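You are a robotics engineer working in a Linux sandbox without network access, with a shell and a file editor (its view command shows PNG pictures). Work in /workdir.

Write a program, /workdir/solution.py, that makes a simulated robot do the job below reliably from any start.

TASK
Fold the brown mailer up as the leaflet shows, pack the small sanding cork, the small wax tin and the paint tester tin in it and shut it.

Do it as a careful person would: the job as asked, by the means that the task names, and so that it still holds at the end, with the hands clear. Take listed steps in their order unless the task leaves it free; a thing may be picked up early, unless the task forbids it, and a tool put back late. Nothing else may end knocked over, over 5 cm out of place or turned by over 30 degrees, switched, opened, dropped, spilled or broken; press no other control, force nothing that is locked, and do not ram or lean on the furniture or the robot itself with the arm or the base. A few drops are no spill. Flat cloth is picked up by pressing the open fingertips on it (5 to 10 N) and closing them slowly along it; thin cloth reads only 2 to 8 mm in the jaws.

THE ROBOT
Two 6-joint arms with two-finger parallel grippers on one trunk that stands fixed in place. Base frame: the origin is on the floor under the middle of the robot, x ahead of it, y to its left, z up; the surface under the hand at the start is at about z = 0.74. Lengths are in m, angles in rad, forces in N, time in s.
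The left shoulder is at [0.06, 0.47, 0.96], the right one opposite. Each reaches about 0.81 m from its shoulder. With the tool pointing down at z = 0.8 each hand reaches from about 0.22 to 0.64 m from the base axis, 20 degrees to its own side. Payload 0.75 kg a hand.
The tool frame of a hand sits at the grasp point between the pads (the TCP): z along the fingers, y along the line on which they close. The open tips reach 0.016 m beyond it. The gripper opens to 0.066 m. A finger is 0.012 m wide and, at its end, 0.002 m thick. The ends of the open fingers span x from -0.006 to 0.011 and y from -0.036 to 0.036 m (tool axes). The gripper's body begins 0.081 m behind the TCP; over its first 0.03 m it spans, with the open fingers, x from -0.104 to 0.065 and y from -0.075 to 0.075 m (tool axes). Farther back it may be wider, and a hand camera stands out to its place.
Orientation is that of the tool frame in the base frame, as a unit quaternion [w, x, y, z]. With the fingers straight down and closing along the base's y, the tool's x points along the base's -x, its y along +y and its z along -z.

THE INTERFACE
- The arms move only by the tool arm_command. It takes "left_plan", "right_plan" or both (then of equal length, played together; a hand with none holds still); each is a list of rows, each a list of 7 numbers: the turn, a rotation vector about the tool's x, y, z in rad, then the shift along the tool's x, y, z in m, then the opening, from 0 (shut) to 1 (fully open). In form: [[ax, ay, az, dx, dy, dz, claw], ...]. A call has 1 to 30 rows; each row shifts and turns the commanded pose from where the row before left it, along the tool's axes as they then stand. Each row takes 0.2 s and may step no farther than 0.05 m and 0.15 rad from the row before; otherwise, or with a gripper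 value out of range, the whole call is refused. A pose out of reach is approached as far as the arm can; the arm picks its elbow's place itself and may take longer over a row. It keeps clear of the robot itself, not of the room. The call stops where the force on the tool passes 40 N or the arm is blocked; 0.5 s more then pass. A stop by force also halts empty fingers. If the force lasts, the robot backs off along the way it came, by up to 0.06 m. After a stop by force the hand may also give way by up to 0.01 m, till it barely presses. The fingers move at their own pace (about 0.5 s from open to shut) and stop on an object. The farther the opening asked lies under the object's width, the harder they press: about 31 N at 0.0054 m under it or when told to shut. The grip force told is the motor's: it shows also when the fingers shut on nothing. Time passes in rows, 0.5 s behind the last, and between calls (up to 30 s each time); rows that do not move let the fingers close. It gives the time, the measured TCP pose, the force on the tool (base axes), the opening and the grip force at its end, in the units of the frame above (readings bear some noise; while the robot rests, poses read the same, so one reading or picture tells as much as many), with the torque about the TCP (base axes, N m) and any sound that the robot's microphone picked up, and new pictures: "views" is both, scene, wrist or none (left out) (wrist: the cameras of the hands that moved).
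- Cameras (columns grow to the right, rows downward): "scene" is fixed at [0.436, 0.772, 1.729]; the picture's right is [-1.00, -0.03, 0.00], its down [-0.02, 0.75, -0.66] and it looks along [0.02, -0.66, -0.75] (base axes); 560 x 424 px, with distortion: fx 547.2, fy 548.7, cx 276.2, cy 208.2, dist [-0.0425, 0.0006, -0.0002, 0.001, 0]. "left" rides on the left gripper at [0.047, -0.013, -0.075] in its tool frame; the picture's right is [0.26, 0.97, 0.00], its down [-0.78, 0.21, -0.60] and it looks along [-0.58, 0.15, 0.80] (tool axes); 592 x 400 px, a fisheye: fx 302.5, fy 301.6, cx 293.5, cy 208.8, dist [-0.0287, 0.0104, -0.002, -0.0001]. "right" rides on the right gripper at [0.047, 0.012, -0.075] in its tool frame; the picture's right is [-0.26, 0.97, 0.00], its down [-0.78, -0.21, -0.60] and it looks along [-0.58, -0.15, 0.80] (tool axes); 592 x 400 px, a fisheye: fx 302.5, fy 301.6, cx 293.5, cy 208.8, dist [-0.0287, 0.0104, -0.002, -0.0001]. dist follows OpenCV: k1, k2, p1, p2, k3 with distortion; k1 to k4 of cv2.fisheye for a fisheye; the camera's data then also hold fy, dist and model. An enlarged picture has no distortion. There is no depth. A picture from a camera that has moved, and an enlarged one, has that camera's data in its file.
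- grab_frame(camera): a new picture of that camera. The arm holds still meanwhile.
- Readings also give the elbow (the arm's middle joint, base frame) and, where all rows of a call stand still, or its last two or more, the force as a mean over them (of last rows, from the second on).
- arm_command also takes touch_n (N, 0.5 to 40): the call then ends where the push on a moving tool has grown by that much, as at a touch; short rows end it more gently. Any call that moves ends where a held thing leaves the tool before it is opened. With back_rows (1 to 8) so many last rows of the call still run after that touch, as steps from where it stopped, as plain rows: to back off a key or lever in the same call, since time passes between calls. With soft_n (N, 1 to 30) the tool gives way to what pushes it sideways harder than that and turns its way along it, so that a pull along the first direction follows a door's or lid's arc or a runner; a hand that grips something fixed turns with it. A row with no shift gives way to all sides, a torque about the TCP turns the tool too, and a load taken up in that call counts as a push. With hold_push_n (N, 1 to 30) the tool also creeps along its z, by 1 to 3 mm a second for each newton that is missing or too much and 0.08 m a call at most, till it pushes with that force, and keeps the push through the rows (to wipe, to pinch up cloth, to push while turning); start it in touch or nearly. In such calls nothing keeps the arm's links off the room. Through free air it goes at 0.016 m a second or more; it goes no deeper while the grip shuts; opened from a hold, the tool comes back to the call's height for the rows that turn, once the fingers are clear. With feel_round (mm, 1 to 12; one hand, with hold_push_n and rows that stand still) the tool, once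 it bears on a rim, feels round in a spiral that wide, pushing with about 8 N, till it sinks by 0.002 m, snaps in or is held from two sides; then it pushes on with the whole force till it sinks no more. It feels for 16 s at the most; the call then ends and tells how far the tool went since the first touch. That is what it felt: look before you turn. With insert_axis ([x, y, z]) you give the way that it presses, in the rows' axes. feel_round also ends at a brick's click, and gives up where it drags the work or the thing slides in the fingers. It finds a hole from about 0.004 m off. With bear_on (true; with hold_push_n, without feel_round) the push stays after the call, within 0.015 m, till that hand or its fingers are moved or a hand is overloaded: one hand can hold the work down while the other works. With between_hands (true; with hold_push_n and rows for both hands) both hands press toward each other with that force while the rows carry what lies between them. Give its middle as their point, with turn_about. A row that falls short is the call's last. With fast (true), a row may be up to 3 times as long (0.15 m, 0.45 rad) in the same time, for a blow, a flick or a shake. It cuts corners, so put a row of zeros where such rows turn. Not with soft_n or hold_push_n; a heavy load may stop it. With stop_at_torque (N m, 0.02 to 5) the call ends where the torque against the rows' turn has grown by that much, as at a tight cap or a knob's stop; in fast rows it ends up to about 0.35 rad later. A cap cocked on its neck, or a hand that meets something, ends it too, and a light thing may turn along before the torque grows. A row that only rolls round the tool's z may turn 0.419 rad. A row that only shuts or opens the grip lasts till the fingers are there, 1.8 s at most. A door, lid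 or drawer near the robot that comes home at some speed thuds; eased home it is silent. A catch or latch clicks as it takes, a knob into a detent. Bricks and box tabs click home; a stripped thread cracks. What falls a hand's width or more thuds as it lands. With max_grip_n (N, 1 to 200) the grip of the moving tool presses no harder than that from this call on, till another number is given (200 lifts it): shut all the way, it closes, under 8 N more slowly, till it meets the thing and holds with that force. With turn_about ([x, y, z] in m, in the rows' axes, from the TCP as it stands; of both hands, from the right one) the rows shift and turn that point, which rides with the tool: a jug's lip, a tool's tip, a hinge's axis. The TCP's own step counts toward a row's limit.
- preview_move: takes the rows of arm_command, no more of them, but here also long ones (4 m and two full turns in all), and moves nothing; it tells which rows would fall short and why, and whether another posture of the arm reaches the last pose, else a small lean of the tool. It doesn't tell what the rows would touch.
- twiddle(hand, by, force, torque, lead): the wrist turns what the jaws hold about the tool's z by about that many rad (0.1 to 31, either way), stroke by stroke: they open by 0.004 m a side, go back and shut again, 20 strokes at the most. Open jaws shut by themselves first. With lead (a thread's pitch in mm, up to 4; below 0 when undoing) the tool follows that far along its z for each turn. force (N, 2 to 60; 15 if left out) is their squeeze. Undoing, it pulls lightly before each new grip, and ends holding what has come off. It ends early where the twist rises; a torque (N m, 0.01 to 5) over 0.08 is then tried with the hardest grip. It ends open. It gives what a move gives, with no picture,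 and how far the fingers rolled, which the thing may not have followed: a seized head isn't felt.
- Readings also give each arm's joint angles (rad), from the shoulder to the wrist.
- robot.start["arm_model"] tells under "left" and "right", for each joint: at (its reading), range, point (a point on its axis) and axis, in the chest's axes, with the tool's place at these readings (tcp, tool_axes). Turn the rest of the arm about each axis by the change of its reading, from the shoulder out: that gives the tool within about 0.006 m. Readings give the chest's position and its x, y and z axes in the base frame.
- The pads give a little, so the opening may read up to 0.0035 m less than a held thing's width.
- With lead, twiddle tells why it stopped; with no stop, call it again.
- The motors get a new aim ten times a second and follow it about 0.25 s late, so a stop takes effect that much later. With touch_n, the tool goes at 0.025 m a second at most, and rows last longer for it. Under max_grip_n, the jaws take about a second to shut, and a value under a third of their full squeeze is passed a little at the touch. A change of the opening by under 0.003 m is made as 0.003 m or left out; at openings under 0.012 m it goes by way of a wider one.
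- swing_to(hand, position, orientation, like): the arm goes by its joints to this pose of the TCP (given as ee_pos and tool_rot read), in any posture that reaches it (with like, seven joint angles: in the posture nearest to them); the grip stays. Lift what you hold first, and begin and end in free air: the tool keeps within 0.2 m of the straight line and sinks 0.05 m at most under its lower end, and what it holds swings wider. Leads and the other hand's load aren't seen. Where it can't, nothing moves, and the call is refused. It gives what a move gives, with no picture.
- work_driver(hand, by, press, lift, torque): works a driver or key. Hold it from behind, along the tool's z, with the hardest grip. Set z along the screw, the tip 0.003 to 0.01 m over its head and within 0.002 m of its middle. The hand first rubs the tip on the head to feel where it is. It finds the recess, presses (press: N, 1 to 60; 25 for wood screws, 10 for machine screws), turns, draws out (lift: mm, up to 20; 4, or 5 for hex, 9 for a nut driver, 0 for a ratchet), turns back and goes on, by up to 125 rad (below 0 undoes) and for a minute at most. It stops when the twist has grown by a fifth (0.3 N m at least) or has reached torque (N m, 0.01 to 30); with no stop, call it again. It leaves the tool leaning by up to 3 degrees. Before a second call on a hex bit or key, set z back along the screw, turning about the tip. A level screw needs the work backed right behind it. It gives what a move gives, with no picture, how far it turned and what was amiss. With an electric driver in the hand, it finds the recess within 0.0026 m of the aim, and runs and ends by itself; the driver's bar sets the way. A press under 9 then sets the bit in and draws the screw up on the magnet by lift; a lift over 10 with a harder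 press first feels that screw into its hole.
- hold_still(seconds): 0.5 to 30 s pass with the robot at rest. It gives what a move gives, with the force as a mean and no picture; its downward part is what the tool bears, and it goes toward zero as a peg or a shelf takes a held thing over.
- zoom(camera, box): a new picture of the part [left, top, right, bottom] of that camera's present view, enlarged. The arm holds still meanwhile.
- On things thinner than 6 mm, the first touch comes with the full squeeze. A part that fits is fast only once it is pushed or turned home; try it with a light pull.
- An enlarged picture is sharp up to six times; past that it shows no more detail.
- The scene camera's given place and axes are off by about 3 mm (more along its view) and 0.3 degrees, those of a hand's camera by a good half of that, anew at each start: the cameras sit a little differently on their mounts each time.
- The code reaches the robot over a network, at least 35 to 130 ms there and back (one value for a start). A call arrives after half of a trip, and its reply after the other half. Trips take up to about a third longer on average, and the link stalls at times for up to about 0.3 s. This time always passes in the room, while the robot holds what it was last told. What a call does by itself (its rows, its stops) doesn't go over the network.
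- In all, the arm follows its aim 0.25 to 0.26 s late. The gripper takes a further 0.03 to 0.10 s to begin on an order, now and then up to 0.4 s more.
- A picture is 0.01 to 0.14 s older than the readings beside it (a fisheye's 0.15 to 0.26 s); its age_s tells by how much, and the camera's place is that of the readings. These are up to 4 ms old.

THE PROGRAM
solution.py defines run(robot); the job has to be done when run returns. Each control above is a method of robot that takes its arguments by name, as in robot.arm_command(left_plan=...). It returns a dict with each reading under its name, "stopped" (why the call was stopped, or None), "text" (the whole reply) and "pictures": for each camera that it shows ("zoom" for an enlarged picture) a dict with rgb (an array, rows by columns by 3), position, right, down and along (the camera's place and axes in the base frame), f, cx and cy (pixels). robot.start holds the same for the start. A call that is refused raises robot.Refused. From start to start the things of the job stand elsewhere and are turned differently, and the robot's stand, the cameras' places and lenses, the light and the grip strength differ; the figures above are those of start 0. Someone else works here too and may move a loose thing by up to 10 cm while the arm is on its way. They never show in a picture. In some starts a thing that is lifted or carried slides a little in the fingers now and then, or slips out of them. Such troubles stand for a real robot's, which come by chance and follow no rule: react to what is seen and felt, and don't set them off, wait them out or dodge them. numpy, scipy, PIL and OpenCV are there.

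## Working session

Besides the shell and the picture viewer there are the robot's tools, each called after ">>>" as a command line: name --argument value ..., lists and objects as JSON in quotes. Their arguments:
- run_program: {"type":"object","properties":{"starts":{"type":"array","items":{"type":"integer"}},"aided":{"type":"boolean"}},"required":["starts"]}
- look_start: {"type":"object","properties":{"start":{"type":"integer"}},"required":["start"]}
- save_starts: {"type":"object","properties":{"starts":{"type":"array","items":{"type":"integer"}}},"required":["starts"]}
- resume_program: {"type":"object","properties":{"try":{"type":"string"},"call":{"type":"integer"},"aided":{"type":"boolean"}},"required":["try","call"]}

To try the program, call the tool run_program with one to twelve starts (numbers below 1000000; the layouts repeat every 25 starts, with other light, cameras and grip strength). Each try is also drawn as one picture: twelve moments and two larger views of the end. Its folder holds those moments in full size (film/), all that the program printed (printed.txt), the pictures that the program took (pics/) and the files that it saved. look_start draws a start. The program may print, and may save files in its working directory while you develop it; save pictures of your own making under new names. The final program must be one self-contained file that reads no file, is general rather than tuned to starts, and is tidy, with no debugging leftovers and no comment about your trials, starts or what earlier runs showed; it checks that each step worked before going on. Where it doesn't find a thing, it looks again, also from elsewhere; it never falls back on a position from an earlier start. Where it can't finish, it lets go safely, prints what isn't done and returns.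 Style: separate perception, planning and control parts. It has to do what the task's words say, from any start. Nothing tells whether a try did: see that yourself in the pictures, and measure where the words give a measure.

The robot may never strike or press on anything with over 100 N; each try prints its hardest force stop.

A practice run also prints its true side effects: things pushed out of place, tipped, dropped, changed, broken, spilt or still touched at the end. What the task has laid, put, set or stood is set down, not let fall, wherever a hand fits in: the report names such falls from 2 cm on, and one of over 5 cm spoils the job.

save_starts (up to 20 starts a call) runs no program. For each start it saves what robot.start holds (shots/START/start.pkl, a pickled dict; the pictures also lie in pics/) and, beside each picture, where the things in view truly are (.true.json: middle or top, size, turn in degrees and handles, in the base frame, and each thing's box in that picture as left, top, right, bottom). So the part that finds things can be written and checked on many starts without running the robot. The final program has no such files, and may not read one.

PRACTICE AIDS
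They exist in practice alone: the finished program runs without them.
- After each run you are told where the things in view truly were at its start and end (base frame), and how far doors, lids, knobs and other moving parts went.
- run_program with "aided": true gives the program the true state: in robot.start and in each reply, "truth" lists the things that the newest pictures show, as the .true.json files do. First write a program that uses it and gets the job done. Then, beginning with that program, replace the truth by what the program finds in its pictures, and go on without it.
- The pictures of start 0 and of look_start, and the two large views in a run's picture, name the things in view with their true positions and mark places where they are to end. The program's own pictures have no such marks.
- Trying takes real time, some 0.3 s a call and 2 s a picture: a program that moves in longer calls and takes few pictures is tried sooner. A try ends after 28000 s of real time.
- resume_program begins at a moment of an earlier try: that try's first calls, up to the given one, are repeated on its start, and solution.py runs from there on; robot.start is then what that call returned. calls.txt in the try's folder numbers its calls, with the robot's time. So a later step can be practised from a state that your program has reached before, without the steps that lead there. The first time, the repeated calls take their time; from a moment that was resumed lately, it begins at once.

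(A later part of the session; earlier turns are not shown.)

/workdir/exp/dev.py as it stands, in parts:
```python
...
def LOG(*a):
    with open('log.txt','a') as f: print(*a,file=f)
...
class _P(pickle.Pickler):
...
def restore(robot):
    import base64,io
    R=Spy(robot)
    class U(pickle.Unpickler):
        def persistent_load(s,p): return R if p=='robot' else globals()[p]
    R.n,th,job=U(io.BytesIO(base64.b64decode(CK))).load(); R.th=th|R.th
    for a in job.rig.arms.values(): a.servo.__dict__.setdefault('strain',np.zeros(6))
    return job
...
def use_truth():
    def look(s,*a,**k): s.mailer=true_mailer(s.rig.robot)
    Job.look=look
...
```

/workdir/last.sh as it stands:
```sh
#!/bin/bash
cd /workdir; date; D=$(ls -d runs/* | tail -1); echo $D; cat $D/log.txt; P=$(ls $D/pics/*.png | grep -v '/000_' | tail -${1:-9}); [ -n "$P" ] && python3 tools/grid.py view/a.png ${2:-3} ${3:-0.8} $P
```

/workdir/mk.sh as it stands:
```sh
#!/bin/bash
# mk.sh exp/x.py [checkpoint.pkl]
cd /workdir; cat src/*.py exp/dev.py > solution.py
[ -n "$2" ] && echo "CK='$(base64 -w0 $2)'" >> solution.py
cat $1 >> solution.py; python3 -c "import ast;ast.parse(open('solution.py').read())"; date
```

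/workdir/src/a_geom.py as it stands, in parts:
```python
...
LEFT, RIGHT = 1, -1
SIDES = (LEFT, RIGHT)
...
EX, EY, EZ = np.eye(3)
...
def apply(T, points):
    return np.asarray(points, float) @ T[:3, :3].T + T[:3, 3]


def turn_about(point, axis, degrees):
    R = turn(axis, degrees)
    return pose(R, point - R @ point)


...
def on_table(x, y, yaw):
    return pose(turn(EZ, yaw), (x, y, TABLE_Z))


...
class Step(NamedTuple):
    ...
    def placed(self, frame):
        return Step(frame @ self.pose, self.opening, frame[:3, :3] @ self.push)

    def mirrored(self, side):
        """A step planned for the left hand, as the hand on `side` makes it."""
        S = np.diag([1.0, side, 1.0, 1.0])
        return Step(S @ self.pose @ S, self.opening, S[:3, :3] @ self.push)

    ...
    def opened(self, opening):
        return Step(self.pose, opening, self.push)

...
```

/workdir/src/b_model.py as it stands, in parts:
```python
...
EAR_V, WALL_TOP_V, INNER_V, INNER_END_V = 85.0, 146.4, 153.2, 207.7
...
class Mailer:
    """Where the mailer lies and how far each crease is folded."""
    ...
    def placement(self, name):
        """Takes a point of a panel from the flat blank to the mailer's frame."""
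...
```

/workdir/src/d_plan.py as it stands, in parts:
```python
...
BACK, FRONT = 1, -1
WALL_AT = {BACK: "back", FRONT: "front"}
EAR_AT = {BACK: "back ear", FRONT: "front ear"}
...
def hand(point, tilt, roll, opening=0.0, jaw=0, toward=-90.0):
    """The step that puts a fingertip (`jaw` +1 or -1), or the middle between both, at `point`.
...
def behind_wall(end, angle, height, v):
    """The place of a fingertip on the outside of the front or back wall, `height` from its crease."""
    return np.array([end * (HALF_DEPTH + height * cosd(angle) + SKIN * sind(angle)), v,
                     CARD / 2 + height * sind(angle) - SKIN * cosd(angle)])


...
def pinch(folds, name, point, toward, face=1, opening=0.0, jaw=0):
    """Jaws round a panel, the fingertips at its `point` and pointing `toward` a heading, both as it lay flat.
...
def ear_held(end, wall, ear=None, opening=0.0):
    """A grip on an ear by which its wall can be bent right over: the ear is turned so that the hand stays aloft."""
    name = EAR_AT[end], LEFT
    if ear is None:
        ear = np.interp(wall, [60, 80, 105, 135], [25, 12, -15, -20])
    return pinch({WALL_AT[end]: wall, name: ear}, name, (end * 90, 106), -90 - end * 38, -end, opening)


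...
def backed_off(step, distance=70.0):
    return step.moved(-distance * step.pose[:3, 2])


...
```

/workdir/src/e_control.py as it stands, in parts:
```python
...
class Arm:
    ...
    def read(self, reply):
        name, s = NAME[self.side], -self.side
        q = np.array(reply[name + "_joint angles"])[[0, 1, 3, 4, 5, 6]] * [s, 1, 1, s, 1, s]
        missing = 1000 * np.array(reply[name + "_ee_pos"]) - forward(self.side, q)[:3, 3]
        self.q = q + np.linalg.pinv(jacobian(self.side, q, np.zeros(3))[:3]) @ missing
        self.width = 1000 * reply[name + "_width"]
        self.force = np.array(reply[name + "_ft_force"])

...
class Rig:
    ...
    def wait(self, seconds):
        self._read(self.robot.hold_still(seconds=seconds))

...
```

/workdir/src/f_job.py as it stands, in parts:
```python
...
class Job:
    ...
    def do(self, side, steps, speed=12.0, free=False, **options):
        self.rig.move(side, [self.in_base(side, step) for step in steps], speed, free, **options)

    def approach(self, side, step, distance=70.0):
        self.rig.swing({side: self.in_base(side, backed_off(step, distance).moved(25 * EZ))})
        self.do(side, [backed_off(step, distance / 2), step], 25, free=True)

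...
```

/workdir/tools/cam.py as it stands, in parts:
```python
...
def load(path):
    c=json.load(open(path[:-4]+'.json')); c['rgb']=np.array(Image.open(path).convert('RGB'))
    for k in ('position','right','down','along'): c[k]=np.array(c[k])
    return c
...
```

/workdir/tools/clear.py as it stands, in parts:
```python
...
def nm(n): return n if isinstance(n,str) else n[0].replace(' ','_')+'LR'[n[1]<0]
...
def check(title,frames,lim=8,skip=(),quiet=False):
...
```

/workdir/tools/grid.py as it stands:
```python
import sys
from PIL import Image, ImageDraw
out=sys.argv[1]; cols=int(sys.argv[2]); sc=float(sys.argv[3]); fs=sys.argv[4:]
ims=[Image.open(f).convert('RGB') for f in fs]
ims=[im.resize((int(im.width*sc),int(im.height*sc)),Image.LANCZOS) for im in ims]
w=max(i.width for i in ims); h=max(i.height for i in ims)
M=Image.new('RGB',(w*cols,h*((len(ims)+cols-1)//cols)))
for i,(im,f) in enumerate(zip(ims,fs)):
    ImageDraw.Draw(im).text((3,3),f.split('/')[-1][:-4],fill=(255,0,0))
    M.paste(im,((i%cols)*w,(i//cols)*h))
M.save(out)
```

```bash
cd /workdir && ls runs/028_start19/film runs/028_start19/pics; cat runs/028*/log.txt | cut -c1-200 | tail -30; python3 tools/grid.py view/a.png 3 0.8 $(ls runs/028_start19/pics/*.png | grep -v /000_ | tail -3) $(ls runs/028_start19/film/*.png | tail -3)
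```

```text
runs/028_start19/film:
00_216s.png
01_232s.png
02_249s.png
03_263s.png
04_281s.png
05_301s.png
06_317s.png
07_334s.png
08_354s.png
09_373s.png
10_394s.png
11_412s.png

runs/028_start19/pics:
217_zoom.json
217_zoom.png
247_zoom.json
247_zoom.png
CHECKPOINT ears 173 t None real 205
175 r [-6 18 15] miss [ 1.3 -0.   0.5] f [-1.6  1.5  2.2] w0  
176 r [-6 18  5] miss [ 0.9 -0.2  1.9] f [ 0.2 -0.4 -7.3] w0  box [0.426, -0.004, 0.741] -91.0 0
177 r [-6 18  7] miss [ 0.1  1.  -0.1] f [  0.8  -1.7 -16.8] w0  box [0.425, -0.005, 0.741] -91.0 0
179 l [ -8 181  13] miss [1.3 0.3 0.9] f [-0.5  0.3 -1.4] w62  box [0.425, -0.006, 0.741] -91.0 0
180 l [ -8 181   3] miss [-1.3  1.4 -2.9] f [ 0.3 -0.2 -3.8] w62  
181 l [ -8 181   0] miss [-1.2  1.  -0.1] f [ 2.1 -1.7 -3.1] w63  
182 l [ -8 177   0] miss [-0.7 -0.3  1.1] f [  1.3  -7.2 -12.2] w64  
183 l [ -8 159  36] miss [-1.2  3.2 -4.1] f [ 0.8 -4.2 -0.7] w64 tL=17 iL=25 box [0.425, -0.007, 0.741] -91.0 0
184 l [ -9 177  42] miss [-1.6 -1.6 -1.5] f [-0.2  0.7  1.6] w62 tL=2 iL=8 
185 l [ -9 171 135] miss [ 0.5 -0.7 -0.6] f [ 0.7 -0.5 -1.6] w62  box [0.424, -0.007, 0.741] -91.0 0
187 l [ -6 205  39] miss [-1.2  0.  -0.5] f [ 0.7 -0.6 -1.6] w62  
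188 l [ -6 155  31] miss [ 1.   0.7 -0.3] f [-0.8  0.3 -0. ] w62 oL=4 tL=5 iL=10 
189 l [-12 116  91] miss [ 0.9  2.7 -2.6] f [ 0.  -1.1 -0.8] w62 front=75 back=74 feL=74 beL=73 oL=49 tL=7 iL=11 box [0.424, -0.007, 0.741] -90.0 0
190 l [-14  53  99] miss [ 1.9  3.  -0.8] f [-1.5  0.7 -1.1] w62 front=74 back=72 feL=91 beL=91 oL=91 tL=9 
191 l [-10  34  74] miss [3.3 0.3 5.1] f [ 1.8 -2.4 -3.4] w62 feL=109 beL=108 oL=96 tL=47 iL=22 
192 l [-6 79 65] miss [ 0.7 -2.6  3.8] f [ 1.5 -1.  -3.8] w30 feL=85 beL=84 oL=76 tL=74 
193 l [-6 78 32] miss [  0.2 -17.5  32.1] f [ 10.1  -6.3 -23.3] w30 back=74 feL=103 beL=118 oL=91 tL=70 iL=23 box [0.424, -0.007, 0.741] -91.0 0
194 l [-6 83 26] miss [  1.  -20.4  36.9] f [ 13.2  -9.  -29.5] w15 front=76 back=76 feL=116 beL=127 oL=96 tL=68 iL=22 
195 l [-6 85 26] miss [  2.3 -18.6  36.4] f [ 13.3  -9.5 -28.8] w4  
force: 11.4
right_joint angles: [0.829, 0.808, 0.0, 1.422, 0.253, 0.572, 2.564]
right_elbow: [0.2341, -0.28, 1.1241]
left joints allow a turn about the tool's z of: [4.189, -1.745]
chest position: [-0.0008, 0.0002, 0.9601]
chest axes: [[1.0, 0.0, 0.0008], [0.0, 1.0, -0.0002], [-0.0008, 0.0002, 1.0]]
196 l [-6 85 26] miss [  1.9 -22.5  37.7] f [  9.7  -5.1 -25.1] w19 back=75 feL=107 beL=118 oL=93 iL=23 
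197 l [-37  67 150] miss [ 1.  -0.2  0.8] f [ 1.2 -1.4 -0.1] w20 back=73 feL=75 beL=73 oL=51 iL=14 
199 r [-14  40  96] miss [0.7 0.  0.6] f [ 1.3 -1.6 -2.4] w0  box [0.421, -0.012, 0.741] -90.0 0
CHECKPOINT side1 201 t None real 277
```

View /workdir/view/a.png

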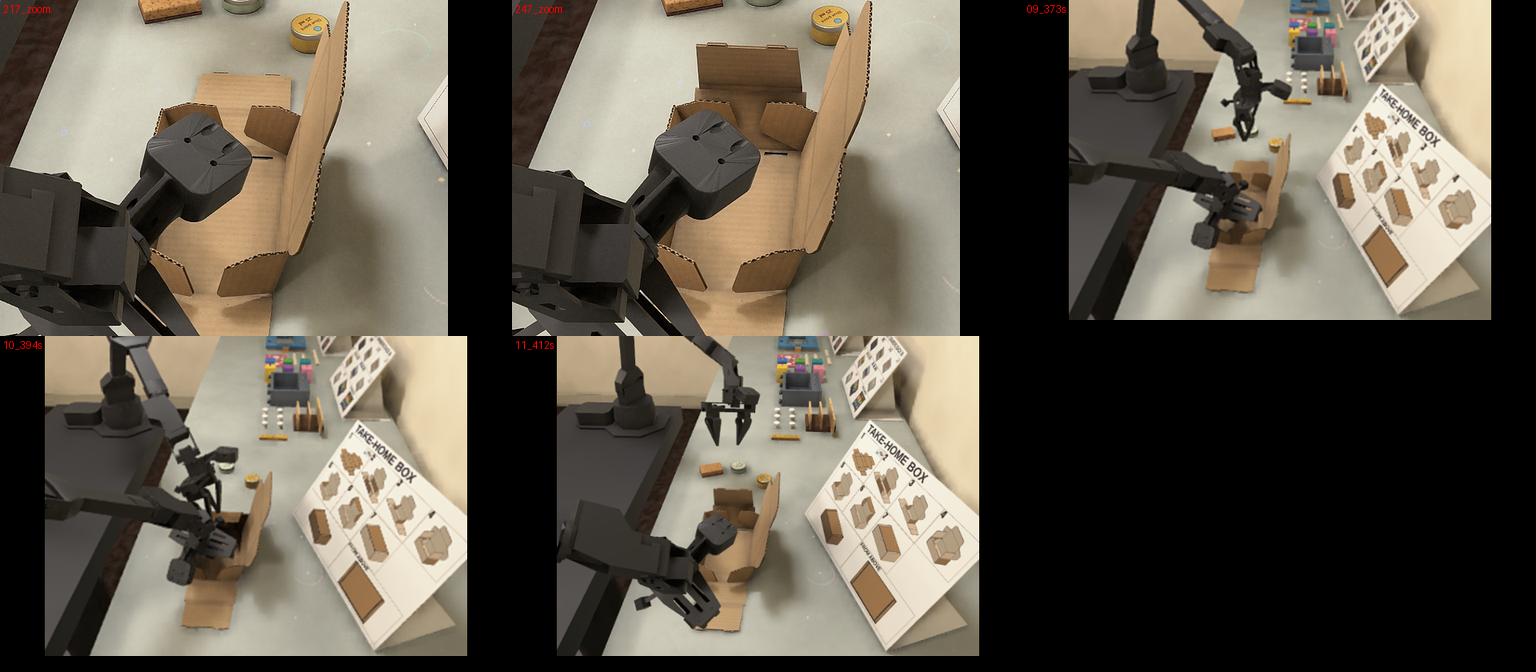

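```bash
cd /workdir
cat > exp/e16.py <<'E'
def run(robot):
    use_truth(); j=restore(robot); j.look(); end=FRONT
    for hold in (30,60,120):
        f=j.mailer.folds; W=WALL_AT[end]
        s=ear_held(end,f[W],f[EAR_AT[end],RIGHT],30)
        if hold==30: j.approach(RIGHT,s)
        j.do(RIGHT,[s,s.opened(0)]+[ear_held(end,a) for a in (92,105,120,135,146)])
        t=time.time()
        for i in range(hold//30): j.rig.wait(30)
        LOG('real',time.time()-t)
        j.do(RIGHT,[ear_held(end,a) for a in (135,120,105)]+[ear_held(end,90,-5),ear_held(end,90,-5,36)])
        for i in range(2): j.rig.wait(10); j.do(RIGHT,[ear_held(end,90,-5,36)]); LOG(hold,j.rig.robot.th['front wall']['now'],j.rig.robot.th['back wall']['now'])
        j.look()
E
./mk.sh exp/e16.py runs/027_start19/ck_walls.pkl
```

```text
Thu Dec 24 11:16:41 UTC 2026
```

>>> resume_program --try "027_start19" --call 136 --aided true

```text
start 19: the program ran to its end; ended at 569 s after 27 calls; force stops 0; side effects: none; picture: runs/030_start19/film.png
truly, at the start (base frame, m): brown mailer middle [0.297, -0.059, 0.741], turned -90.0 degrees; small sanding cork middle [0.324, 0.331, 0.749], turned 111.0 degrees; brown mailer inside top [0.301, -0.059, 0.743], turned -90.0 degrees; small wax tin middle [0.401, 0.208, 0.75], turned 74.0 degrees; paint tester tin middle [0.493, 0.274, 0.753], turned -133.0 degrees; brown mailer back wall middle [0.38, -0.059, 0.741], turned to -0.0 degrees (shut 90.0, open 0.0); brown mailer left back ear middle [0.378, 0.05, 0.741], turned to 0.0 degrees (shut 90.0, open 0.0); brown mailer left outer wall middle [0.296, 0.058, 0.741], turned to -0.0 degrees (shut 90.0, open 0.0); brown mailer left wall top middle [0.296, 0.091, 0.741],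 turned to 0.0 degrees (shut 90.0, open 0.0); brown mailer lid middle [0.461, -0.059, 0.741], turned to -0.0 degrees (shut 90.0, open 0.0); brown mailer left lid wing middle [0.461, 0.04, 0.741], turned to 0.0 degrees (shut 90.0, open 0.0); brown mailer front wall middle [0.214, -0.059, 0.741], turned to -0.0 degrees (shut 90.0, open 0.0); brown mailer left inner wall middle [0.296, 0.123, 0.741], turned to 0.0 degrees (shut 90.0, open 0.0); brown mailer left front ear middle [0.215, 0.049, 0.741], turned to -0.0 degrees (shut 90.0, open 0.0); brown mailer right back ear middle [0.378, -0.167, 0.741], turned to 0.0 degrees (shut 90.0, open 0.0); brown mailer right outer wall middle [0.297, -0.177, 0.741], turned to -0.0 degrees (shut 90.0, open 0.0)
truly, at the end (base frame, m): brown mailer middle [0.468, -0.017, 0.742], turned -111.0 degrees; small sanding cork middle [0.324, 0.331, 0.749], turned 111.0 degrees; brown mailer inside top [0.472, -0.019, 0.743], turned -111.0 degrees; small wax tin middle [0.408, 0.349, 0.75], turned 74.0 degrees; paint tester tin middle [0.493, 0.274, 0.753], turned -133.0 degrees; brown mailer right front ear middle [0.377, -0.099, 0.769], turned to 0.2 degrees (shut 90.0, open 0.0); brown mailer right outer wall middle [0.426, -0.127, 0.742], turned to 0.7 degrees (shut 90.0, open 0.0); brown mailer right wall top middle [0.415, -0.157, 0.742], turned to 0.7 degrees (shut 90.0, open 0.0); brown mailer right inner wall middle [0.403, -0.187, 0.743], turned to 0.6 degrees (shut 90.0, open 0.0); brown mailer right back ear middle [0.486, -0.14, 0.768], turned to 2.6 degrees (shut 90.0, open 0.0); brown mailer front wall middle [0.415, 0.003, 0.77], turned to 84.5 degrees (shut 90.0, open 0.0); brown mailer right lid wing middle [0.511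, -0.139, 0.849], turned to 0.0 degrees (shut 90.0, open 0.0); brown mailer back wall middle [0.526, -0.039, 0.77], turned to 74.6 degrees (shut 90.0, open 0.0); brown mailer left front ear middle [0.452, 0.105, 0.769], turned to -5.0 degrees (shut 90.0, open 0.0); brown mailer lid middle [0.546, -0.047, 0.848], turned to 0.1 degrees (shut 90.0, open 0.0); brown mailer left inner wall middle [0.533, 0.152, 0.742], turned to 0.5 degrees (shut 90.0, open 0.0)
truly, parts that move: brown mailer back wall turns from 90 (shut) to 0 (open) degrees: -0 at the start, -0 to 76.6 on the way, 74.6 at the end; brown mailer left back ear turns from 90 (shut) to 0 (open) degrees: 0 at the start, -0.7 to 0 on the way, -0.7 at the end; brown mailer left outer wall turns from 90 (shut) to 0 (open) degrees: -0 at the start, -0 to 0.1 on the way, 0.1 at the end; brown mailer left wall top turns from 90 (shut) to 0 (open) degrees: 0 at the start, 0 to 1 on the way, 1 at the end; brown mailer lid turns from 90 (shut) to 0 (open) degrees: -0 at the start, -0 to 0.2 on the way, 0.1 at the end; brown mailer left lid wing turns from 90 (shut) to 0 (open) degrees: 0 at the start, 0 to 0 on the way, 0 at the end; brown mailer front wall turns from 90 (shut) to 0 (open) degrees: -0 at the start, -0 to 141.7 on the way, 84.5 at the end; brown mailer left inner wall turns from 90 (shut) to 0 (open) degrees: 0 at the start, 0 to 1.1 on the way, 0.5 at the end
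```

```bash
cd /workdir && ./last.sh
```

```text
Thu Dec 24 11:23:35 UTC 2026
runs/030_start19
138 r [-62 106  37] miss [-1.6  0.7  0.1] f [-0.2  0.2 -1. ] w30 front=79 back=77 iL=1 feR=-3 beR=3 box 435 -1 741 yaw -90 tilt 0
139 r [-28 105  27] miss [ 0.6 -2.   4.4] f [ 0.7 -0.4 -2.3] w2 front=140 feR=-17 box 437 -1 742 yaw -90 tilt 1
real 48.654847145080566
141 r [-56 106  37] miss [ 0.4 -0.6  0.2] f [-0.6  0.9  0.8] w36 front=84 feL=-1 feR=-0 box 446 -5 742 yaw -97 tilt 0
30 83.9 75.6
30 83.9 75.6
146 r [-28 105  27] miss [ 0.6 -2.2  4.8] f [ 1.8 -2.1 -3.1] w2 front=140 back=75 feL=-5 feR=-17 box 448 -7 743 yaw -97 tilt 1
real 96.76418662071228
149 r [-56 106  37] miss [ 1.2 -0.2  1.3] f [ 0.  -0.5 -1.3] w36 front=84 feL=-3 feR=0 box 457 -12 741 yaw -104 tilt 0
60 84.2 75.1
60 84.2 75.1
154 r [-28 105  27] miss [ 0.3 -2.8  3.6] f [ 1.  -1.  -2.2] w2 front=140 feL=-6 feR=-17 box 461 -10 743 yaw -103 tilt 1
real 132.8912796974182
159 r [-56 106  37] miss [-0.1 -0.2 -0.3] f [ 0.5 -0.8  0.2] w36 front=84 feR=0 box 468 -17 742 yaw -111 tilt 0
120 84.5 74.6
120 84.5 74.6ls: cannot access 'runs/030_start19/pics/*.png': No such file or directory
```

```bash
cd /workdir; for d in runs/01[5-8]*; do echo == $d; cut -c1-150 $d/log.txt | tail -12; done; python3 - <<'E'
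import pickle
s=pickle.load(open('shots/19/start.pkl','rb')); print(s.keys()); print(s['text'][:1500])
import json
t=json.load(open('shots/19/pics/000_scene.true.json')); print(type(t)); 
for x in (t if isinstance(t,list) else t['things'])[:7]: print(x)
E
```

```text
== runs/015_start19
89 103 r [  78. -110.   30.] -> [  79.9 -110.8   29.5] F [ 5.5  3.1 -6.6]  
90 104 r [  78. -110.   70.] -> [  77.4 -110.5   70.2] F [ 0.   1.4 -6.5]  
  call 91 {'stopped': 'stopped in row 19 (right hand): the force on the tool passed its limit at 40 N (the readings are from after the stop) (hand on 
91 112 r [ 78. -60.  36.] -> [ 90.3 -55.4  63.6] F [3.7 3.7 1.3]  
92 116 r [ 78.  -88.5  41.2] -> [ 79.1 -87.5  40.9] F [ 7.4  7.2 -3.2]  
93 121 r [ 78. -65.  36.] -> [ 80.9 -64.8  35.9] F [-6.7 -7.1  1.6]  
94 124 r [ 78.  -98.7  38.9] -> [ 80.5 -97.8  39.2] F [ 7.3  6.5 -4.3]  
95 127 r [ 78. -65.  36.] -> [ 81.7 -64.9  36.1] F [-6.2 -5.1  1.8]  
96 131 r [  78.  -110.7   32. ] -> [  81.1 -110.6   32.9] F [ 7.4  6.5 -4.7]  
97 135 r [ 78. -65.  36.] -> [ 81.  -65.8  36.1] F [-6.2 -6.1  1.6]  
98 138 r [  78.  -119.6   21.3] -> [  79.2 -119.2   20.3] F [-0.9  0.4  2.6]  
99 142 r [ 78. -65.  36.] -> [ 81.9 -64.9  35.6] F [-6.1 -5.4  1.1]  
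== runs/016_start19
89 145 r [  78. -110.   70.] -> [  80.3 -108.8   71.6] F [ 0.3  0.7 -6.4] right back ear=101 
90 151 r [ 78. -68.  38.] -> [ 89.3 -62.5  64.7] F [ -8.5 -11.3  30.8] right back ear=101 
91 158 r [ 78.  -91.9  40.7] -> [ 79.5 -77.5  61.4] F [ 3.   5.2 16.8] right back ear=101 
92 163 r [ 78.  -68.1  37.6] -> [ 99.7 -68.3  60.1] F [-10.2 -18.5  30.6] right back ear=101 
93 168 r [  78.  -101.9   37.6] -> [  74.3 -101.6   39.4] F [2.7 2.3 0.2] right back ear=101 
94 174 r [ 78.  -68.1  37.6] -> [ 82.6 -76.   28.7] F [ -5.  -11.    3.9] right back ear=101 
95 180 r [  78.  -113.3   29.6] -> [  69.7 -115.7   18.8] F [1.3 0.7 3.7] right back ear=101 
96 185 r [ 78.  -68.1  37.6] -> [ 82.2 -76.5  29. ] F [ -5.  -10.8   3.8] right back ear=101 
97 190 r [  78.  -121.3   18.3] -> [  68.4 -123.     7.1] F [0.7 0.2 3.5] right back ear=101 
98 195 r [ 78.  -68.1  37.6] -> [ 81.5 -76.6  28.7] F [-5.8 -9.8  2.5] right back ear=101 
99 199 r [  78.  -124.9    4.1] -> [  69.3 -125.     2.2] F [-4.6 -3.4 26.6] right back ear=101 right wall top=1 box [0.306, -0.063, 0.742] -85.0 0
100 203 r [ 78.  -68.1  37.6] -> [ 82.6 -76.6  28.9] F [ -5.  -11.4   3. ] right back ear=101 right wall top=1 box [0.306, -0.063, 0.741] -85.0 0
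== runs/017_start19
RESULT right inner wall pad 6 8 3 [0.0, 0.0, 0.1] [0.0, 0.0, 0.1] None [0, 0, -1]
  call 115 {'right hand out of reach, approached as far as the arm can': "row 1 (row 1: the arm would meet the robot's body; short by 0.008 m and 0.01
116 249 r [-116.   -50.     1.5] -> [-111.1  -56.2   10.3] F [ 1.2 -0.6  3.1]  
117 251 r [-111.5  -50.    10.3] -> [-83.5 -47.7  22.5] F [-0.8 -1.5 -4.3]  
118 253 r [-74.7 -47.7  53.2] -> [-37.1 -33.4  54.9] F [-2.9 -4.6 -1.3]  
119 255 r [-79.8 -47.7  86.4] -> [-51.1 -18.3  77.4] F [ 1.   1.4 -5.4]  
RESULT front wall pad 6 8 12 [0.1] [0.1] None [0]
127 267 r [ 112.6 -102.     1.5] -> [105.3 -98.6   4.1] F [ 7.5 14.9 19.8]  box [0.325, -0.056, 0.742] -94.0 0
128 269 r [ 108.1 -102.     4.1] -> [  98.4 -104.9    4.2] F [7.9 6.6 4.5]  box [0.323, -0.056, 0.741] -96.0 0
129 273 r [  90.1 -104.9   33.1] -> [  80.4 -116.8   19.2] F [ 3.7  3.2 -5. ]  box [0.321, -0.056, 0.741] -97.0 0
130 274 r [  95.2 -104.9   66.3] -> [ 125.6 -112.6   49.5] F [-0.2 -0.1 -5.3]  
RESULT back wall pad 6 8 3 [-0.0, -0.0, -0.0] [0.0, -0.0, -0.0] None [0, 0, -11]
== runs/017_start44
RESULT front wall pad 6 8 3 [0.1] [0.1] None [0]
  call 121 {'stopped': 'stopped in row 3 (right hand): the force on the tool passed its limit at 47 N (the readings are from after the stop); the comm
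  call 122 {'stopped': 'stopped in row 3 (right hand): the force on the tool passed its limit at 47 N (the readings are from after the stop); the comm
  call 123 {'stopped': 'stopped in row 3 (right hand): the force on the tool passed its limit at 46 N (the readings are from after the stop); the comm
123 270 r [ 112.6 -102.     1.5] -> [ 111. -112.    1.] F [-5.1 -4.   2.1]  
  call 124 {'stopped': 'stopped in row 3 (right hand): the force on the tool passed its limit at 49 N (the readings are from after the stop); the comm
124 272 r [ 108.1 -102.     1. ] -> [ 114.2 -111.6    1.7] F [-0.7  0.1  1.5] right wall top=1 
  call 125 {'stopped': 'stopped in row 3 (right hand): the force on the tool passed its limit at 53 N (the readings are from after the stop); the comm
125 274 r [ 105.9 -111.6   30.6] -> [ 114.  -111.5    2.5] F [-4.  -4.2  0.5] right wall top=1 
  call 126 {'stopped': 'stopped in row 3 (right hand): the force on the tool passed its limit at 46 N (the readings are from after the stop); the comm
126 275 r [ 111.  -111.6   63.8] -> [ 114.4 -110.5    2.8] F [-2.8 -1.9  2.1] right wall top=1 box [0.323, -0.052, 0.742] -94.0 0
RESULT back wall pad 6 8 3 [0.0, 0.1, -0.0] [0.1, 0.1, -0.0] None [0, 0, -7]
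== runs/017_start69
  call 110 {'stopped': 'stopped in row 3 (right hand): the force on the tool passed its limit at 47 N (the readings are from after the stop); the comm
  call 111 {'stopped': 'stopped in row 3 (right hand): the force on the tool passed its limit at 45 N (the readings are from after the stop); the comm
  call 112 {'stopped': 'stopped in row 3 (right hand): the force on the tool passed its limit at 50 N (the readings are from after the stop); the comm
  call 113 {'stopped': 'stopped in row 3 (right hand): the force on the tool passed its limit at 45 N (the readings are from after the stop); the comm
113 217 r [ 112.6 -102.     1.5] -> [  -6.6 -210.8    7.4] F [1.1 0.2 2.9] right wall top=4 right inner wall=4 
  call 114 {'stopped': 'stopped in row 3 (right hand): the force on the tool passed its limit at 54 N (the readings are from after the stop); the comm
114 218 r [ 108.1 -102.     7.4] -> [  -6.5 -210.7    7.7] F [-0.6  2.6  0. ] right wall top=4 right inner wall=4 
  call 115 {'stopped': 'stopped in row 3 (right hand): the force on the tool passed its limit at 46 N (the readings are from after the stop); the comm
115 220 r [ -14.8 -210.7   36.7] -> [  -6.  -210.8    8. ] F [0.6 0.7 1.1] right wall top=4 right inner wall=4 
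  call 116 {'stopped': 'stopped in row 3 (right hand): the force on the tool passed its limit at 47 N (the readings are from after the stop); the comm
116 221 r [  -9.7 -210.7   69.8] -> [  -5.6 -210.7    8.4] F [0.2 1.3 1.1] right wall top=4 right inner wall=4 
RESULT back wall pad 6 2 3 [0.0, 0.1, -0.0] [0.0, 0.1, -0.0] None [0, 0, -61]
== runs/017_start94
RESULT right inner wall pad 20 4 3 [8.2, 0.8, 0.0] [8.2, 0.8, 0.0] [8.2, 0.8, 0.0] [0, -2, -3]
  call 119 {'right hand out of reach, approached as far as the arm can': "row 1 (row 1: the arm would meet the robot's body; short by 0.007 m and 0.01
120 287 r [-116.   -50.     1.5] -> [-113.3  -54.6    9.4] F [1.6 0.9 1.8] right inner wall=8? 
121 289 r [-111.5  -50.     9.4] -> [-100.2  -46.1   20.1] F [ 0.1 -0.1 -5.4] right inner wall=8? 
122 291 r [-91.4 -46.1  50.9] -> [-72.6 -29.2  49.4] F [ 0.6  1.3 -5.6] right inner wall=8? 
123 293 r [-96.5 -46.1  84.1] -> [-74.7 -15.5  79.1] F [-0.   1.1 -4.8] right inner wall=8? 
RESULT front wall pad 6 2 12 [0.1] [0.1] None [0]
131 304 r [ 112.6 -102.     1.5] -> [ 124.4 -123.7    1.1] F [ 1.5 -1.8 21.1] right inner wall=8 box [0.322, -0.053, 0.741] -92.0 0
132 305 r [ 108.1 -102.     1.1] -> [ 109.5 -107.3    1.4] F [2.9 2.  0.6] right inner wall=8 
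133 310 r [ 101.2 -107.3   30.3] -> [ 106.4 -114.3   18.8] F [ 2.7  1.6 -5.9] right inner wall=8 box [0.321, -0.053, 0.741] -93.0 0
134 311 r [ 106.3 -107.3   63.5] -> [ 138.6 -109.5   50.5] F [ 0.3  0.2 -4.9] right inner wall=8? 
RESULT back wall pad 6 4 3 [0.0, 0.1, -0.0] [0.0, 0.1, -0.0] None [0, 0, -10]
== runs/018_start19
== runs/018_start3
dict_keys(['stopped', 'text', 't', 'left_ee_pos', 'left_tool_rot', 'left_ft_force', 'left_torque', 'left_width', 'left_finger_force', 'left_joint angles', 'left_elbow', 'right_ee_pos', 'right_tool_rot', 'right_ft_force', 'right_torque', 'right_width', 'right_finger_force', 'right_joint angles', 'right_elbow', 'chest position', 'chest axes', 'pictures', 'arm_model'])
t: 0.0
left_ee_pos: [0.4228, 0.3032, 1.0391]
left_tool_rot: [-0.007, 0.002, 1.0, 0.003]
left_ft_force: [0.1, -0.1, 0.3]
left_torque: [-0.03, 0.03, -0.02]
left_width: 0.0659
left_finger_force: 0.2
left_joint angles: [0.431, 0.147, 0.0, 1.456, 0.0, 1.557, 0.428]
left_elbow: [0.1531, 0.427, 1.248]
right_ee_pos: [0.3521, -0.015, 0.9799]
right_tool_rot: [-0.004, -0.003, 1.0, -0.007]
right_ft_force: [-0.6, -1.2, -0.2]
right_torque: [-0.02, 0.0, -0.04]
right_width: 0.0659
right_finger_force: 0.1
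right_joint angles: [1.0, 0.74, 0.0, 0.703, 0.0, 1.714, 0.995]
right_elbow: [0.1931, -0.2629, 1.141]
chest position: [-0.0001, 0.0, 0.9601]
chest axes: [[1.0, 0.0, 0.0], [0.0, 1.0, 0.0], [0.0, 0.0, 1.0]]
<class 'dict'>
{'name': 'brown mailer', 'centre': [0.297, -0.059, 0.741], 'size': [0.176, 0.108, 0.003], 'yaw': -90.0, 'tilt': 0, 'foot_top_z': [0.74, 0.743], 'box': [109, 268, 195, 348]}
{'name': 'small sanding cork', 'centre': [0.324, 0.331, 0.749], 'size': [0.044, 0.068, 0.019], 'yaw': 111.0, 'tilt': 0, 'foot_top_z': [0.74, 0.759], 'box': [188, 167, 221, 188]}
{'name': 'brown mailer inside', 'top': [0.301, -0.059, 0.743], 'size': [0.132, 0.081], 'yaw': -90.0}
{'name': 'small wax tin', 'centre': [0.401, 0.208, 0.75], 'size': [0.05, 0.05, 0.02], 'yaw': 74.0, 'tilt': 0, 'foot_top_z': [0.74, 0.76], 'box': [219, 200, 243, 221]}
{'name': 'paint tester tin', 'centre': [0.493, 0.274, 0.753], 'size': [0.044, 0.044, 0.026], 'yaw': -133.0, 'tilt': 0, 'foot_top_z': [0.74, 0.766], 'box': [265, 182, 285, 203]}
{'name': 'brown mailer back wall', 'centre': [0.38, -0.059, 0.741], 'moves': 'turns', 'axis': [0.0, -1.0, 0.0], 'pivot': [0.351, -0.059, 0.741], 'now': -0.0, 'shut_open': [90.0, 0.0], 'box': [175, 271, 225, 348]}
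{'name': 'brown mailer left back ear', 'centre': [0.378, 0.05, 0.741], 'handles': [[0.374, 0.068, 0.741]], 'moves': 'turns', 'axis': [1.0, 0.0, 0.0], 'pivot': [0.38, 0.026, 0.741], 'now': 0.0, 'shut_open': [90.0, 0.0], 'box': [195, 253, 224, 273]}cut: runs/018_start19/log.txt: No such file or directory
cut: runs/018_start3/log.txt: No such file or directory
```

```bash
cd /workdir && nproc && free -g | head -2 && python3 - <<'E'
import json,glob
seen={}
for f in glob.glob('shots/19/pics/*.true.json'):
    for x in json.load(open(f))['things']:
        if 'handles' in x: seen[x['name']]=x['handles']
for k,v in seen.items(): print(k,[[round(h[0]*1000-297),round(h[1]*1000+59)] for h in v])
E
cat > tools/opt.py <<'E'
# parameter search for strokes
import os; os.environ['OMP_NUM_THREADS']='1'; os.environ['OPENBLAS_NUM_THREADS']='1'
exec(open('/workdir/tools/clear.py').read())
import multiprocessing as mp
def rate(frames,ign=(),tips=(),lim=14):
    "frames: (mailer,{side:step in base}); ign: panels fingers may touch; tips: panels tips may touch. Returns sorted margins"
    w,Q=check('',frames,lim=lim,skip=tuple(tips)+tuple(ign),quiet=True)
    c=[(round(float(d),1),f'{a}/{b}@{i}') for (a,b),(d,i) in w.items() if not (a[1:4] in('fin','tip') and b in ign)]
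    c=[((d*2+4 if n[1:4] in('fin','tip') and '/plat' not in n else d),n) for d,n in c]
    for s,q in Q.items():
        if not q: continue
        q=np.array(q); L='LR'[s<0]
        c+=[((q[:,2].min()-12)*.8,L+'sing'),((125-q[:,2].max())*1.2,L+'q5'),((175-abs(q[:,[1,3]]).max())*.8,L+'q46'),((603-q[:,0].max())/2,L+'reach')]
        if len(q)>1 and abs(np.diff(q[:,1:],axis=0)).max()>150: c.append((-30,L+'flip'))
    return sorted((round(float(d),1),n) for d,n in c)
def cost(c,lim=14): return sum(max(0,lim-d)**2*(1 if i==0 else .25) for i,(d,n) in enumerate(c))
def _ev(p): 
    c=_F(**p); return cost(c)+_REG(p),c
def optimise(F,space,n=240,rounds=5,seed=0,top=3,reg=lambda p:0,init=()):
    global _F,_REG; _F=F; _REG=reg; rng=np.random.default_rng(seed); R=[]
    with mp.Pool() as pool:
        for r in range(rounds):
            P=list(init) if r==0 else []
            for i in range(n if r==0 else n//2):
                if r==0: P.append({k:(v[rng.integers(len(v))] if isinstance(v,list) else round(rng.uniform(*v))) for k,v in space.items()})
                else:
                    b=R[min(int(rng.exponential(4)),len(R)-1)][2]
                    P.append({k:(b[k] if isinstance(v,list) else round(np.clip(b[k]+rng.normal()*(v[1]-v[0])*.2/r,*v))) for k,v in space.items()})
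            R+=[(*e,p) for e,p in zip(pool.map(_ev,P),P)]; R.sort(key=lambda t:t[0])
    for e,c,p in R[:top]: print('%.0f'%e,' '.join(f'{k}={v}' for k,v in p.items()),[x for x in c[:4] if x[0]<14])
    return R[0][2]
def B(m,side,s): return s.mirrored(side).placed(m.frame)
E
cat > tools/s1.py <<'E'
exec(open('/workdir/tools/opt.py').read())
for end,M,base in ((BACK,on_table(380,0,12),{}),(FRONT,on_table(440,0,0),{'back':95})):
    def F(v,tilt,roll,tw,tilt2,tw2):
        fr=[]; W=WALL_AT[end]
        st=lambda a: hand(behind_wall(end,a,42,v),np.interp(a,[100,165],[tilt2,tilt]),roll-np.interp(a,[100,165],[tw2,tw])-90,0,0,np.interp(a,[100,165],[tw2,tw]))
        m=Mailer(M,base|{W:138,(EAR_AT[end],RIGHT):-20}); A=B(m,RIGHT,ear_held(end,138))
        w,_=check('',[(m,{LEFT:B(m,LEFT,st(138)),RIGHT:A})],lim=14,quiet=True); c=[(round(d),a+b) for (a,b),(d,i) in w.items() if a[0]=='L' and b[0]=='R']
        fr=[(m,{LEFT:B(m,LEFT,backed_off(st(138),70))})]
        for a in (165,138,115,98): m=Mailer(M,base|{W:a}); fr.append((m,{LEFT:B(m,LEFT,st(a))}))
        fr.append((m,{LEFT:B(m,LEFT,backed_off(st(98),70))}))
        return sorted(c+rate(fr,tips=(W,nm((EAR_AT[end],LEFT)))))
    optimise(F,dict(v=(0,70),tilt=(0,55),tilt2=(0,60),roll=(-180,180),tw=(-180,0),tw2=(-180,0)),reg=lambda p:p['v']/10+p['tilt']/10+abs(p['tw']-p['tw2'])/20)
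E
time python3 tools/s1.py
```

```text
2
               total        used        free      shared  buff/cache   available
Mem:               3           0           3           0           0           3
brown mailer left back ear [[77, 127]]
brown mailer left lid wing [[175, 118]]
brown mailer left inner wall [[-1, 202]]
brown mailer left front ear [[-79, 127]]
brown mailer right back ear [[78, -127]]
3 v=15 tilt=12 tilt2=60 roll=13 tw=-128 tw2=-136 []
4 v=10 tilt=16 tilt2=60 roll=11 tw=-115 tw2=-138 []
4 v=13 tilt=16 tilt2=60 roll=4 tw=-124 tw2=-136 [(13.2, 'Lrail/wingL@4')]
3 v=0 tilt=27 tilt2=42 roll=-2 tw=-1 tw2=0 []
3 v=1 tilt=29 tilt2=47 roll=49 tw=0 tw2=-3 []
3 v=0 tilt=28 tilt2=45 roll=41 tw=0 tw2=0 [(13.4, 'Lfing+/front@4')]
real	0m23.354s
user	0m45.576s
sys	0m0.111s
```

```bash
cd /workdir && cat > tools/s2.py <<'E'
exec(open('/workdir/tools/opt.py').read())
O,T,I=('outer',1),('top',1),('inner',1)
base={'front':90,'back':92}|{(e,s):80 for e in EAR_AT.values() for s in SIDES}
def holder(m,hv,htw,hf): return B(m,RIGHT,pinch({'front':90},'front',(-90,hv),htw,hf))
def jaw(u,v,z,tilt,lean,roll,opening,outer):
    p=np.array([u,v,z]); return hand(p,tilt,roll,opening,outer*np.sign(roll)).placed(turn_about(p,EY,-lean))
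def on_inner(o,t,i,r=20): return apply(Mailer(None,{O:o,T:t,I:i}).placement(I),[0,INNER_V+r,-1])[1:]
def stroke2(M,H,u,lean,roll):
    fr=[]
    for f,p,tilt,w in (((50,20,12),None,25,62),((92,55,30),None,22,62),((90,60,35),None,20,30),((90,75,60),None,10,24),((90,90,90),(79,12),0,9.5)):
        m=Mailer(M,base|dict(zip((O,T,I),f))); fr.append((m,{LEFT:B(m,LEFT,jaw(u,*(p or on_inner(*f)),tilt,lean,roll,w,-1)),RIGHT:holder(m,*H)}))
    return fr
def stroke1(M,H,u,lean,tilt2):
    fr=[]
    for f,p,tilt,l in (((0,0,0),(209,0),5,0),((0,2,8),(217,3),58,0),((10,12,12),None,58,0),((50,10,10),None,(58+tilt2)/2,lean/2),((90,16,16),None,tilt2,lean),((92,50,25),None,tilt2,lean)):
        m=Mailer(M,base|dict(zip((O,T,I),f))); fr.append((m,{LEFT:B(m,LEFT,jaw(u,*(p or on_inner(*f)),tilt,l,90,62,1)),RIGHT:holder(m,*H)}))
    return fr
IGN=('outerL','topL','innerL','front_earL','back_earL','front','front_earR')
def F(x0,y0,yaw,hv,htw,hf,u,lean,roll,lean1,tilt1):
    M=on_table(x0,y0,yaw); H=hv,htw,hf
    return sorted(rate(stroke2(M,H,u,lean,roll),ign=IGN)+[(d,'1'+n) for d,n in rate(stroke1(M,H,-15,lean1,tilt1),ign=IGN) if 'table' not in n])
if __name__=='__main__':
  for roll in (90,-90):
    optimise(F,dict(x0=(370,440),y0=(-100,100),yaw=(-30,30),hv=(25,60),htw=(-45,0),hf=[1,-1],u=(-20,0),lean=(0,35),roll=[roll],lean1=(0,25),tilt1=(35,55)),n=160,reg=lambda p:abs(p['y0'])/20+abs(p['yaw'])/4+p['lean']/10+abs(p['htw'])/10+abs(p['u'])/10)
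E
time python3 tools/s2.py
```

```text
50 x0=393 y0=-17 yaw=14 hv=41 htw=-44 hf=1 u=-17 lean=35 roll=90 lean1=7 tilt1=55 [(9.0, 'Lq46'), (9.0, 'Lsing'), (9.6, '1Lsing')]
52 x0=402 y0=-22 yaw=15 hv=38 htw=-37 hf=1 u=-16 lean=35 roll=90 lean1=8 tilt1=55 [(8.5, '1Lsing'), (9.1, 'Lsing'), (11.4, 'Lq46')]
52 x0=415 y0=7 yaw=19 hv=46 htw=-37 hf=1 u=-12 lean=35 roll=90 lean1=10 tilt1=55 [(8.7, '1Lsing'), (8.8, 'Lq46'), (10.2, 'Lsing')]
14 x0=440 y0=-46 yaw=6 hv=26 htw=-32 hf=-1 u=-20 lean=6 roll=-90 lean1=10 tilt1=55 [(12.3, 'Lsing'), (12.5, 'Lrail/Rd405@3'), (12.6, '1Lsing'), (12.8, 'Lcam/wingL@1')]
14 x0=440 y0=-63 yaw=3 hv=41 htw=-31 hf=-1 u=-17 lean=9 roll=-90 lean1=0 tilt1=38 [(11.9, 'Lsing'), (12.9, 'Lq46'), (13.4, 'Lcam/wingL@1'), (13.7, '1Ld405/tuck@5')]
15 x0=440 y0=-49 yaw=5 hv=25 htw=-37 hf=-1 u=-19 lean=7 roll=-90 lean1=11 tilt1=55 [(12.1, 'Lsing'), (12.7, '1Lsing'), (12.9, 'Lq46'), (13.0, 'Lcam/wingL@1')]
real	0m56.487s
user	1m51.288s
sys	0m0.123s
```

```bash
cd /workdir && cat > tools/s3.py <<'E'
__name__='__main__'; exec(open('/workdir/tools/s2.py').read().split("if __name__")[0])
for x0 in (440,470):
    optimise(F,dict(x0=[x0],y0=[0],yaw=[0],hv=(20,60),htw=(-50,-10),hf=[-1],u=(-24,0),lean=(0,25),roll=[-90],lean1=(0,25),tilt1=(35,58)),n=100,reg=lambda p:p['lean']/10+abs(p['htw'])/10+abs(p['u'])/10)
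E
time python3 tools/s3.py
```

```text
192 x0=440 y0=0 yaw=0 hv=46 htw=-28 hf=-1 u=-24 lean=0 roll=-90 lean1=13 tilt1=51 [(0.6, 'Lq46'), (9.6, 'Lcam/wingL@2'), (11.0, 'Lcam/lid@4')]
192 x0=440 y0=0 yaw=0 hv=42 htw=-29 hf=-1 u=-24 lean=0 roll=-90 lean1=14 tilt1=52 [(0.6, 'Lq46'), (9.6, 'Lcam/wingL@2'), (11.0, 'Lcam/lid@4')]
192 x0=440 y0=0 yaw=0 hv=41 htw=-29 hf=-1 u=-24 lean=0 roll=-90 lean1=16 tilt1=55 [(0.6, 'Lq46'), (9.6, 'Lcam/wingL@2'), (11.0, 'Lcam/lid@4')]
176 x0=470 y0=0 yaw=0 hv=48 htw=-28 hf=-1 u=-24 lean=0 roll=-90 lean1=14 tilt1=52 [(1.2, 'Lq46'), (9.6, 'Lcam/wingL@2'), (11.0, 'Lcam/lid@4')]
176 x0=470 y0=0 yaw=0 hv=47 htw=-28 hf=-1 u=-24 lean=0 roll=-90 lean1=15 tilt1=55 [(1.2, 'Lq46'), (9.6, 'Lcam/wingL@2'), (11.0, 'Lcam/lid@4')]
176 x0=470 y0=0 yaw=0 hv=58 htw=-28 hf=-1 u=-24 lean=0 roll=-90 lean1=16 tilt1=54 [(1.2, 'Lq46'), (9.6, 'Lcam/wingL@2'), (11.0, 'Lcam/lid@4')]
real	0m37.890s
user	1m8.562s
sys	0m0.092s
```

```bash
cd /workdir && cat > tools/s3.py <<'E'
__name__='__main__'; exec(open('/workdir/tools/s2.py').read().split("if __name__")[0])
M=on_table(445,-40,3); H=(35,-32,-1)
print(F(445,-40,3,*H,-18,7,-90,10,55)[:5])
for end in (BACK,FRONT):
  for top in (122,140):
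    E=(EAR_AT[end],1)
    def G(r,d,tw,face):
        fr=[]
        for a,bk,w in ((0,60,30),(0,0,30),(40,0,0),(75,0,26),(100,0,0),(top,0,0)):
            m=Mailer(M,{'front':90,'back':91,E:a}|({('back ear',1):72} if end==FRONT else {})); fr.append((m,{LEFT:B(m,LEFT,backed_off(pinch(m.folds,E,(end*r,d),tw,face,w),bk)),RIGHT:holder(m,*H)}))
        return rate(fr,ign=(nm(E),'front'))
    print(end,top); optimise(G,dict(r=(78,92),d=(102,118),tw=(-180,-110) if end==BACK else (-70,0),face=[1,-1]),n=80,rounds=4,top=2)
E
time python3 tools/s3.py
```

```text
[(8.5, 'Lq46'), (12.0, 'Lcam/wingL@1'), (13.7, 'Lsing'), (15.5, '1Lsing'), (18.8, '1Rsing')]
1 122
1440 r=85 d=118 tw=-167 face=1 [(-13.9, 'Ld405/tuck@1'), (-6.0, 'Lrail/wingL@1'), (-5.3, 'Ld405/lid@2'), (-4.8, 'Lfing+/wingL@2')]
1448 r=85 d=118 tw=-168 face=1 [(-12.5, 'Ld405/tuck@1'), (-7.7, 'Lrail/wingL@1'), (-6.6, 'Lfing+/wingL@2'), (-6.0, 'Ld405/lid@1')]
1 140
13674 r=90 d=118 tw=-159 face=1 [(-99.0, 'L/UNREACH@5'), (-20.3, 'Lbody/Rd405@5'), (-17.9, 'Ld405/tuck@1'), (-3.2, 'Lrail/lid@5')]
13675 r=90 d=117 tw=-163 face=1 [(-99.0, 'L/UNREACH@5'), (-21.2, 'Ld405/tuck@1'), (-4.6, 'Lbody/Rd405@5'), (-2.9, 'Lbrk/tuck@5')]
-1 122
343 r=81 d=104 tw=-10 face=-1 [(-3.0, 'Ld405/Rd405@2'), (4.6, 'Lcam/wingL@4'), (6.2, 'Lcam/lid@4'), (7.4, 'Lreach')]
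347 r=78 d=108 tw=-8 face=-1 [(-3.1, 'Ld405/Rd405@1'), (4.0, 'Lcam/wingL@4'), (5.6, 'Lcam/lid@4'), (9.0, 'Lreach')]
-1 140
572 r=83 d=118 tw=-1 face=-1 [(-6.9, 'Ld405/Rd405@0'), (-2.1, 'Lbody/Rd405@5'), (0.2, 'Lq46'), (6.8, 'Lcam/wingL@4')]
617 r=87 d=118 tw=0 face=-1 [(-8.7, 'Ld405/Rd405@1'), (0.3, 'Lq46'), (1.5, 'Lbody/Rd405@5'), (7.6, 'Lcam/wingL@4')]
real	0m26.296s
user	0m51.216s
sys	0m0.165s
```

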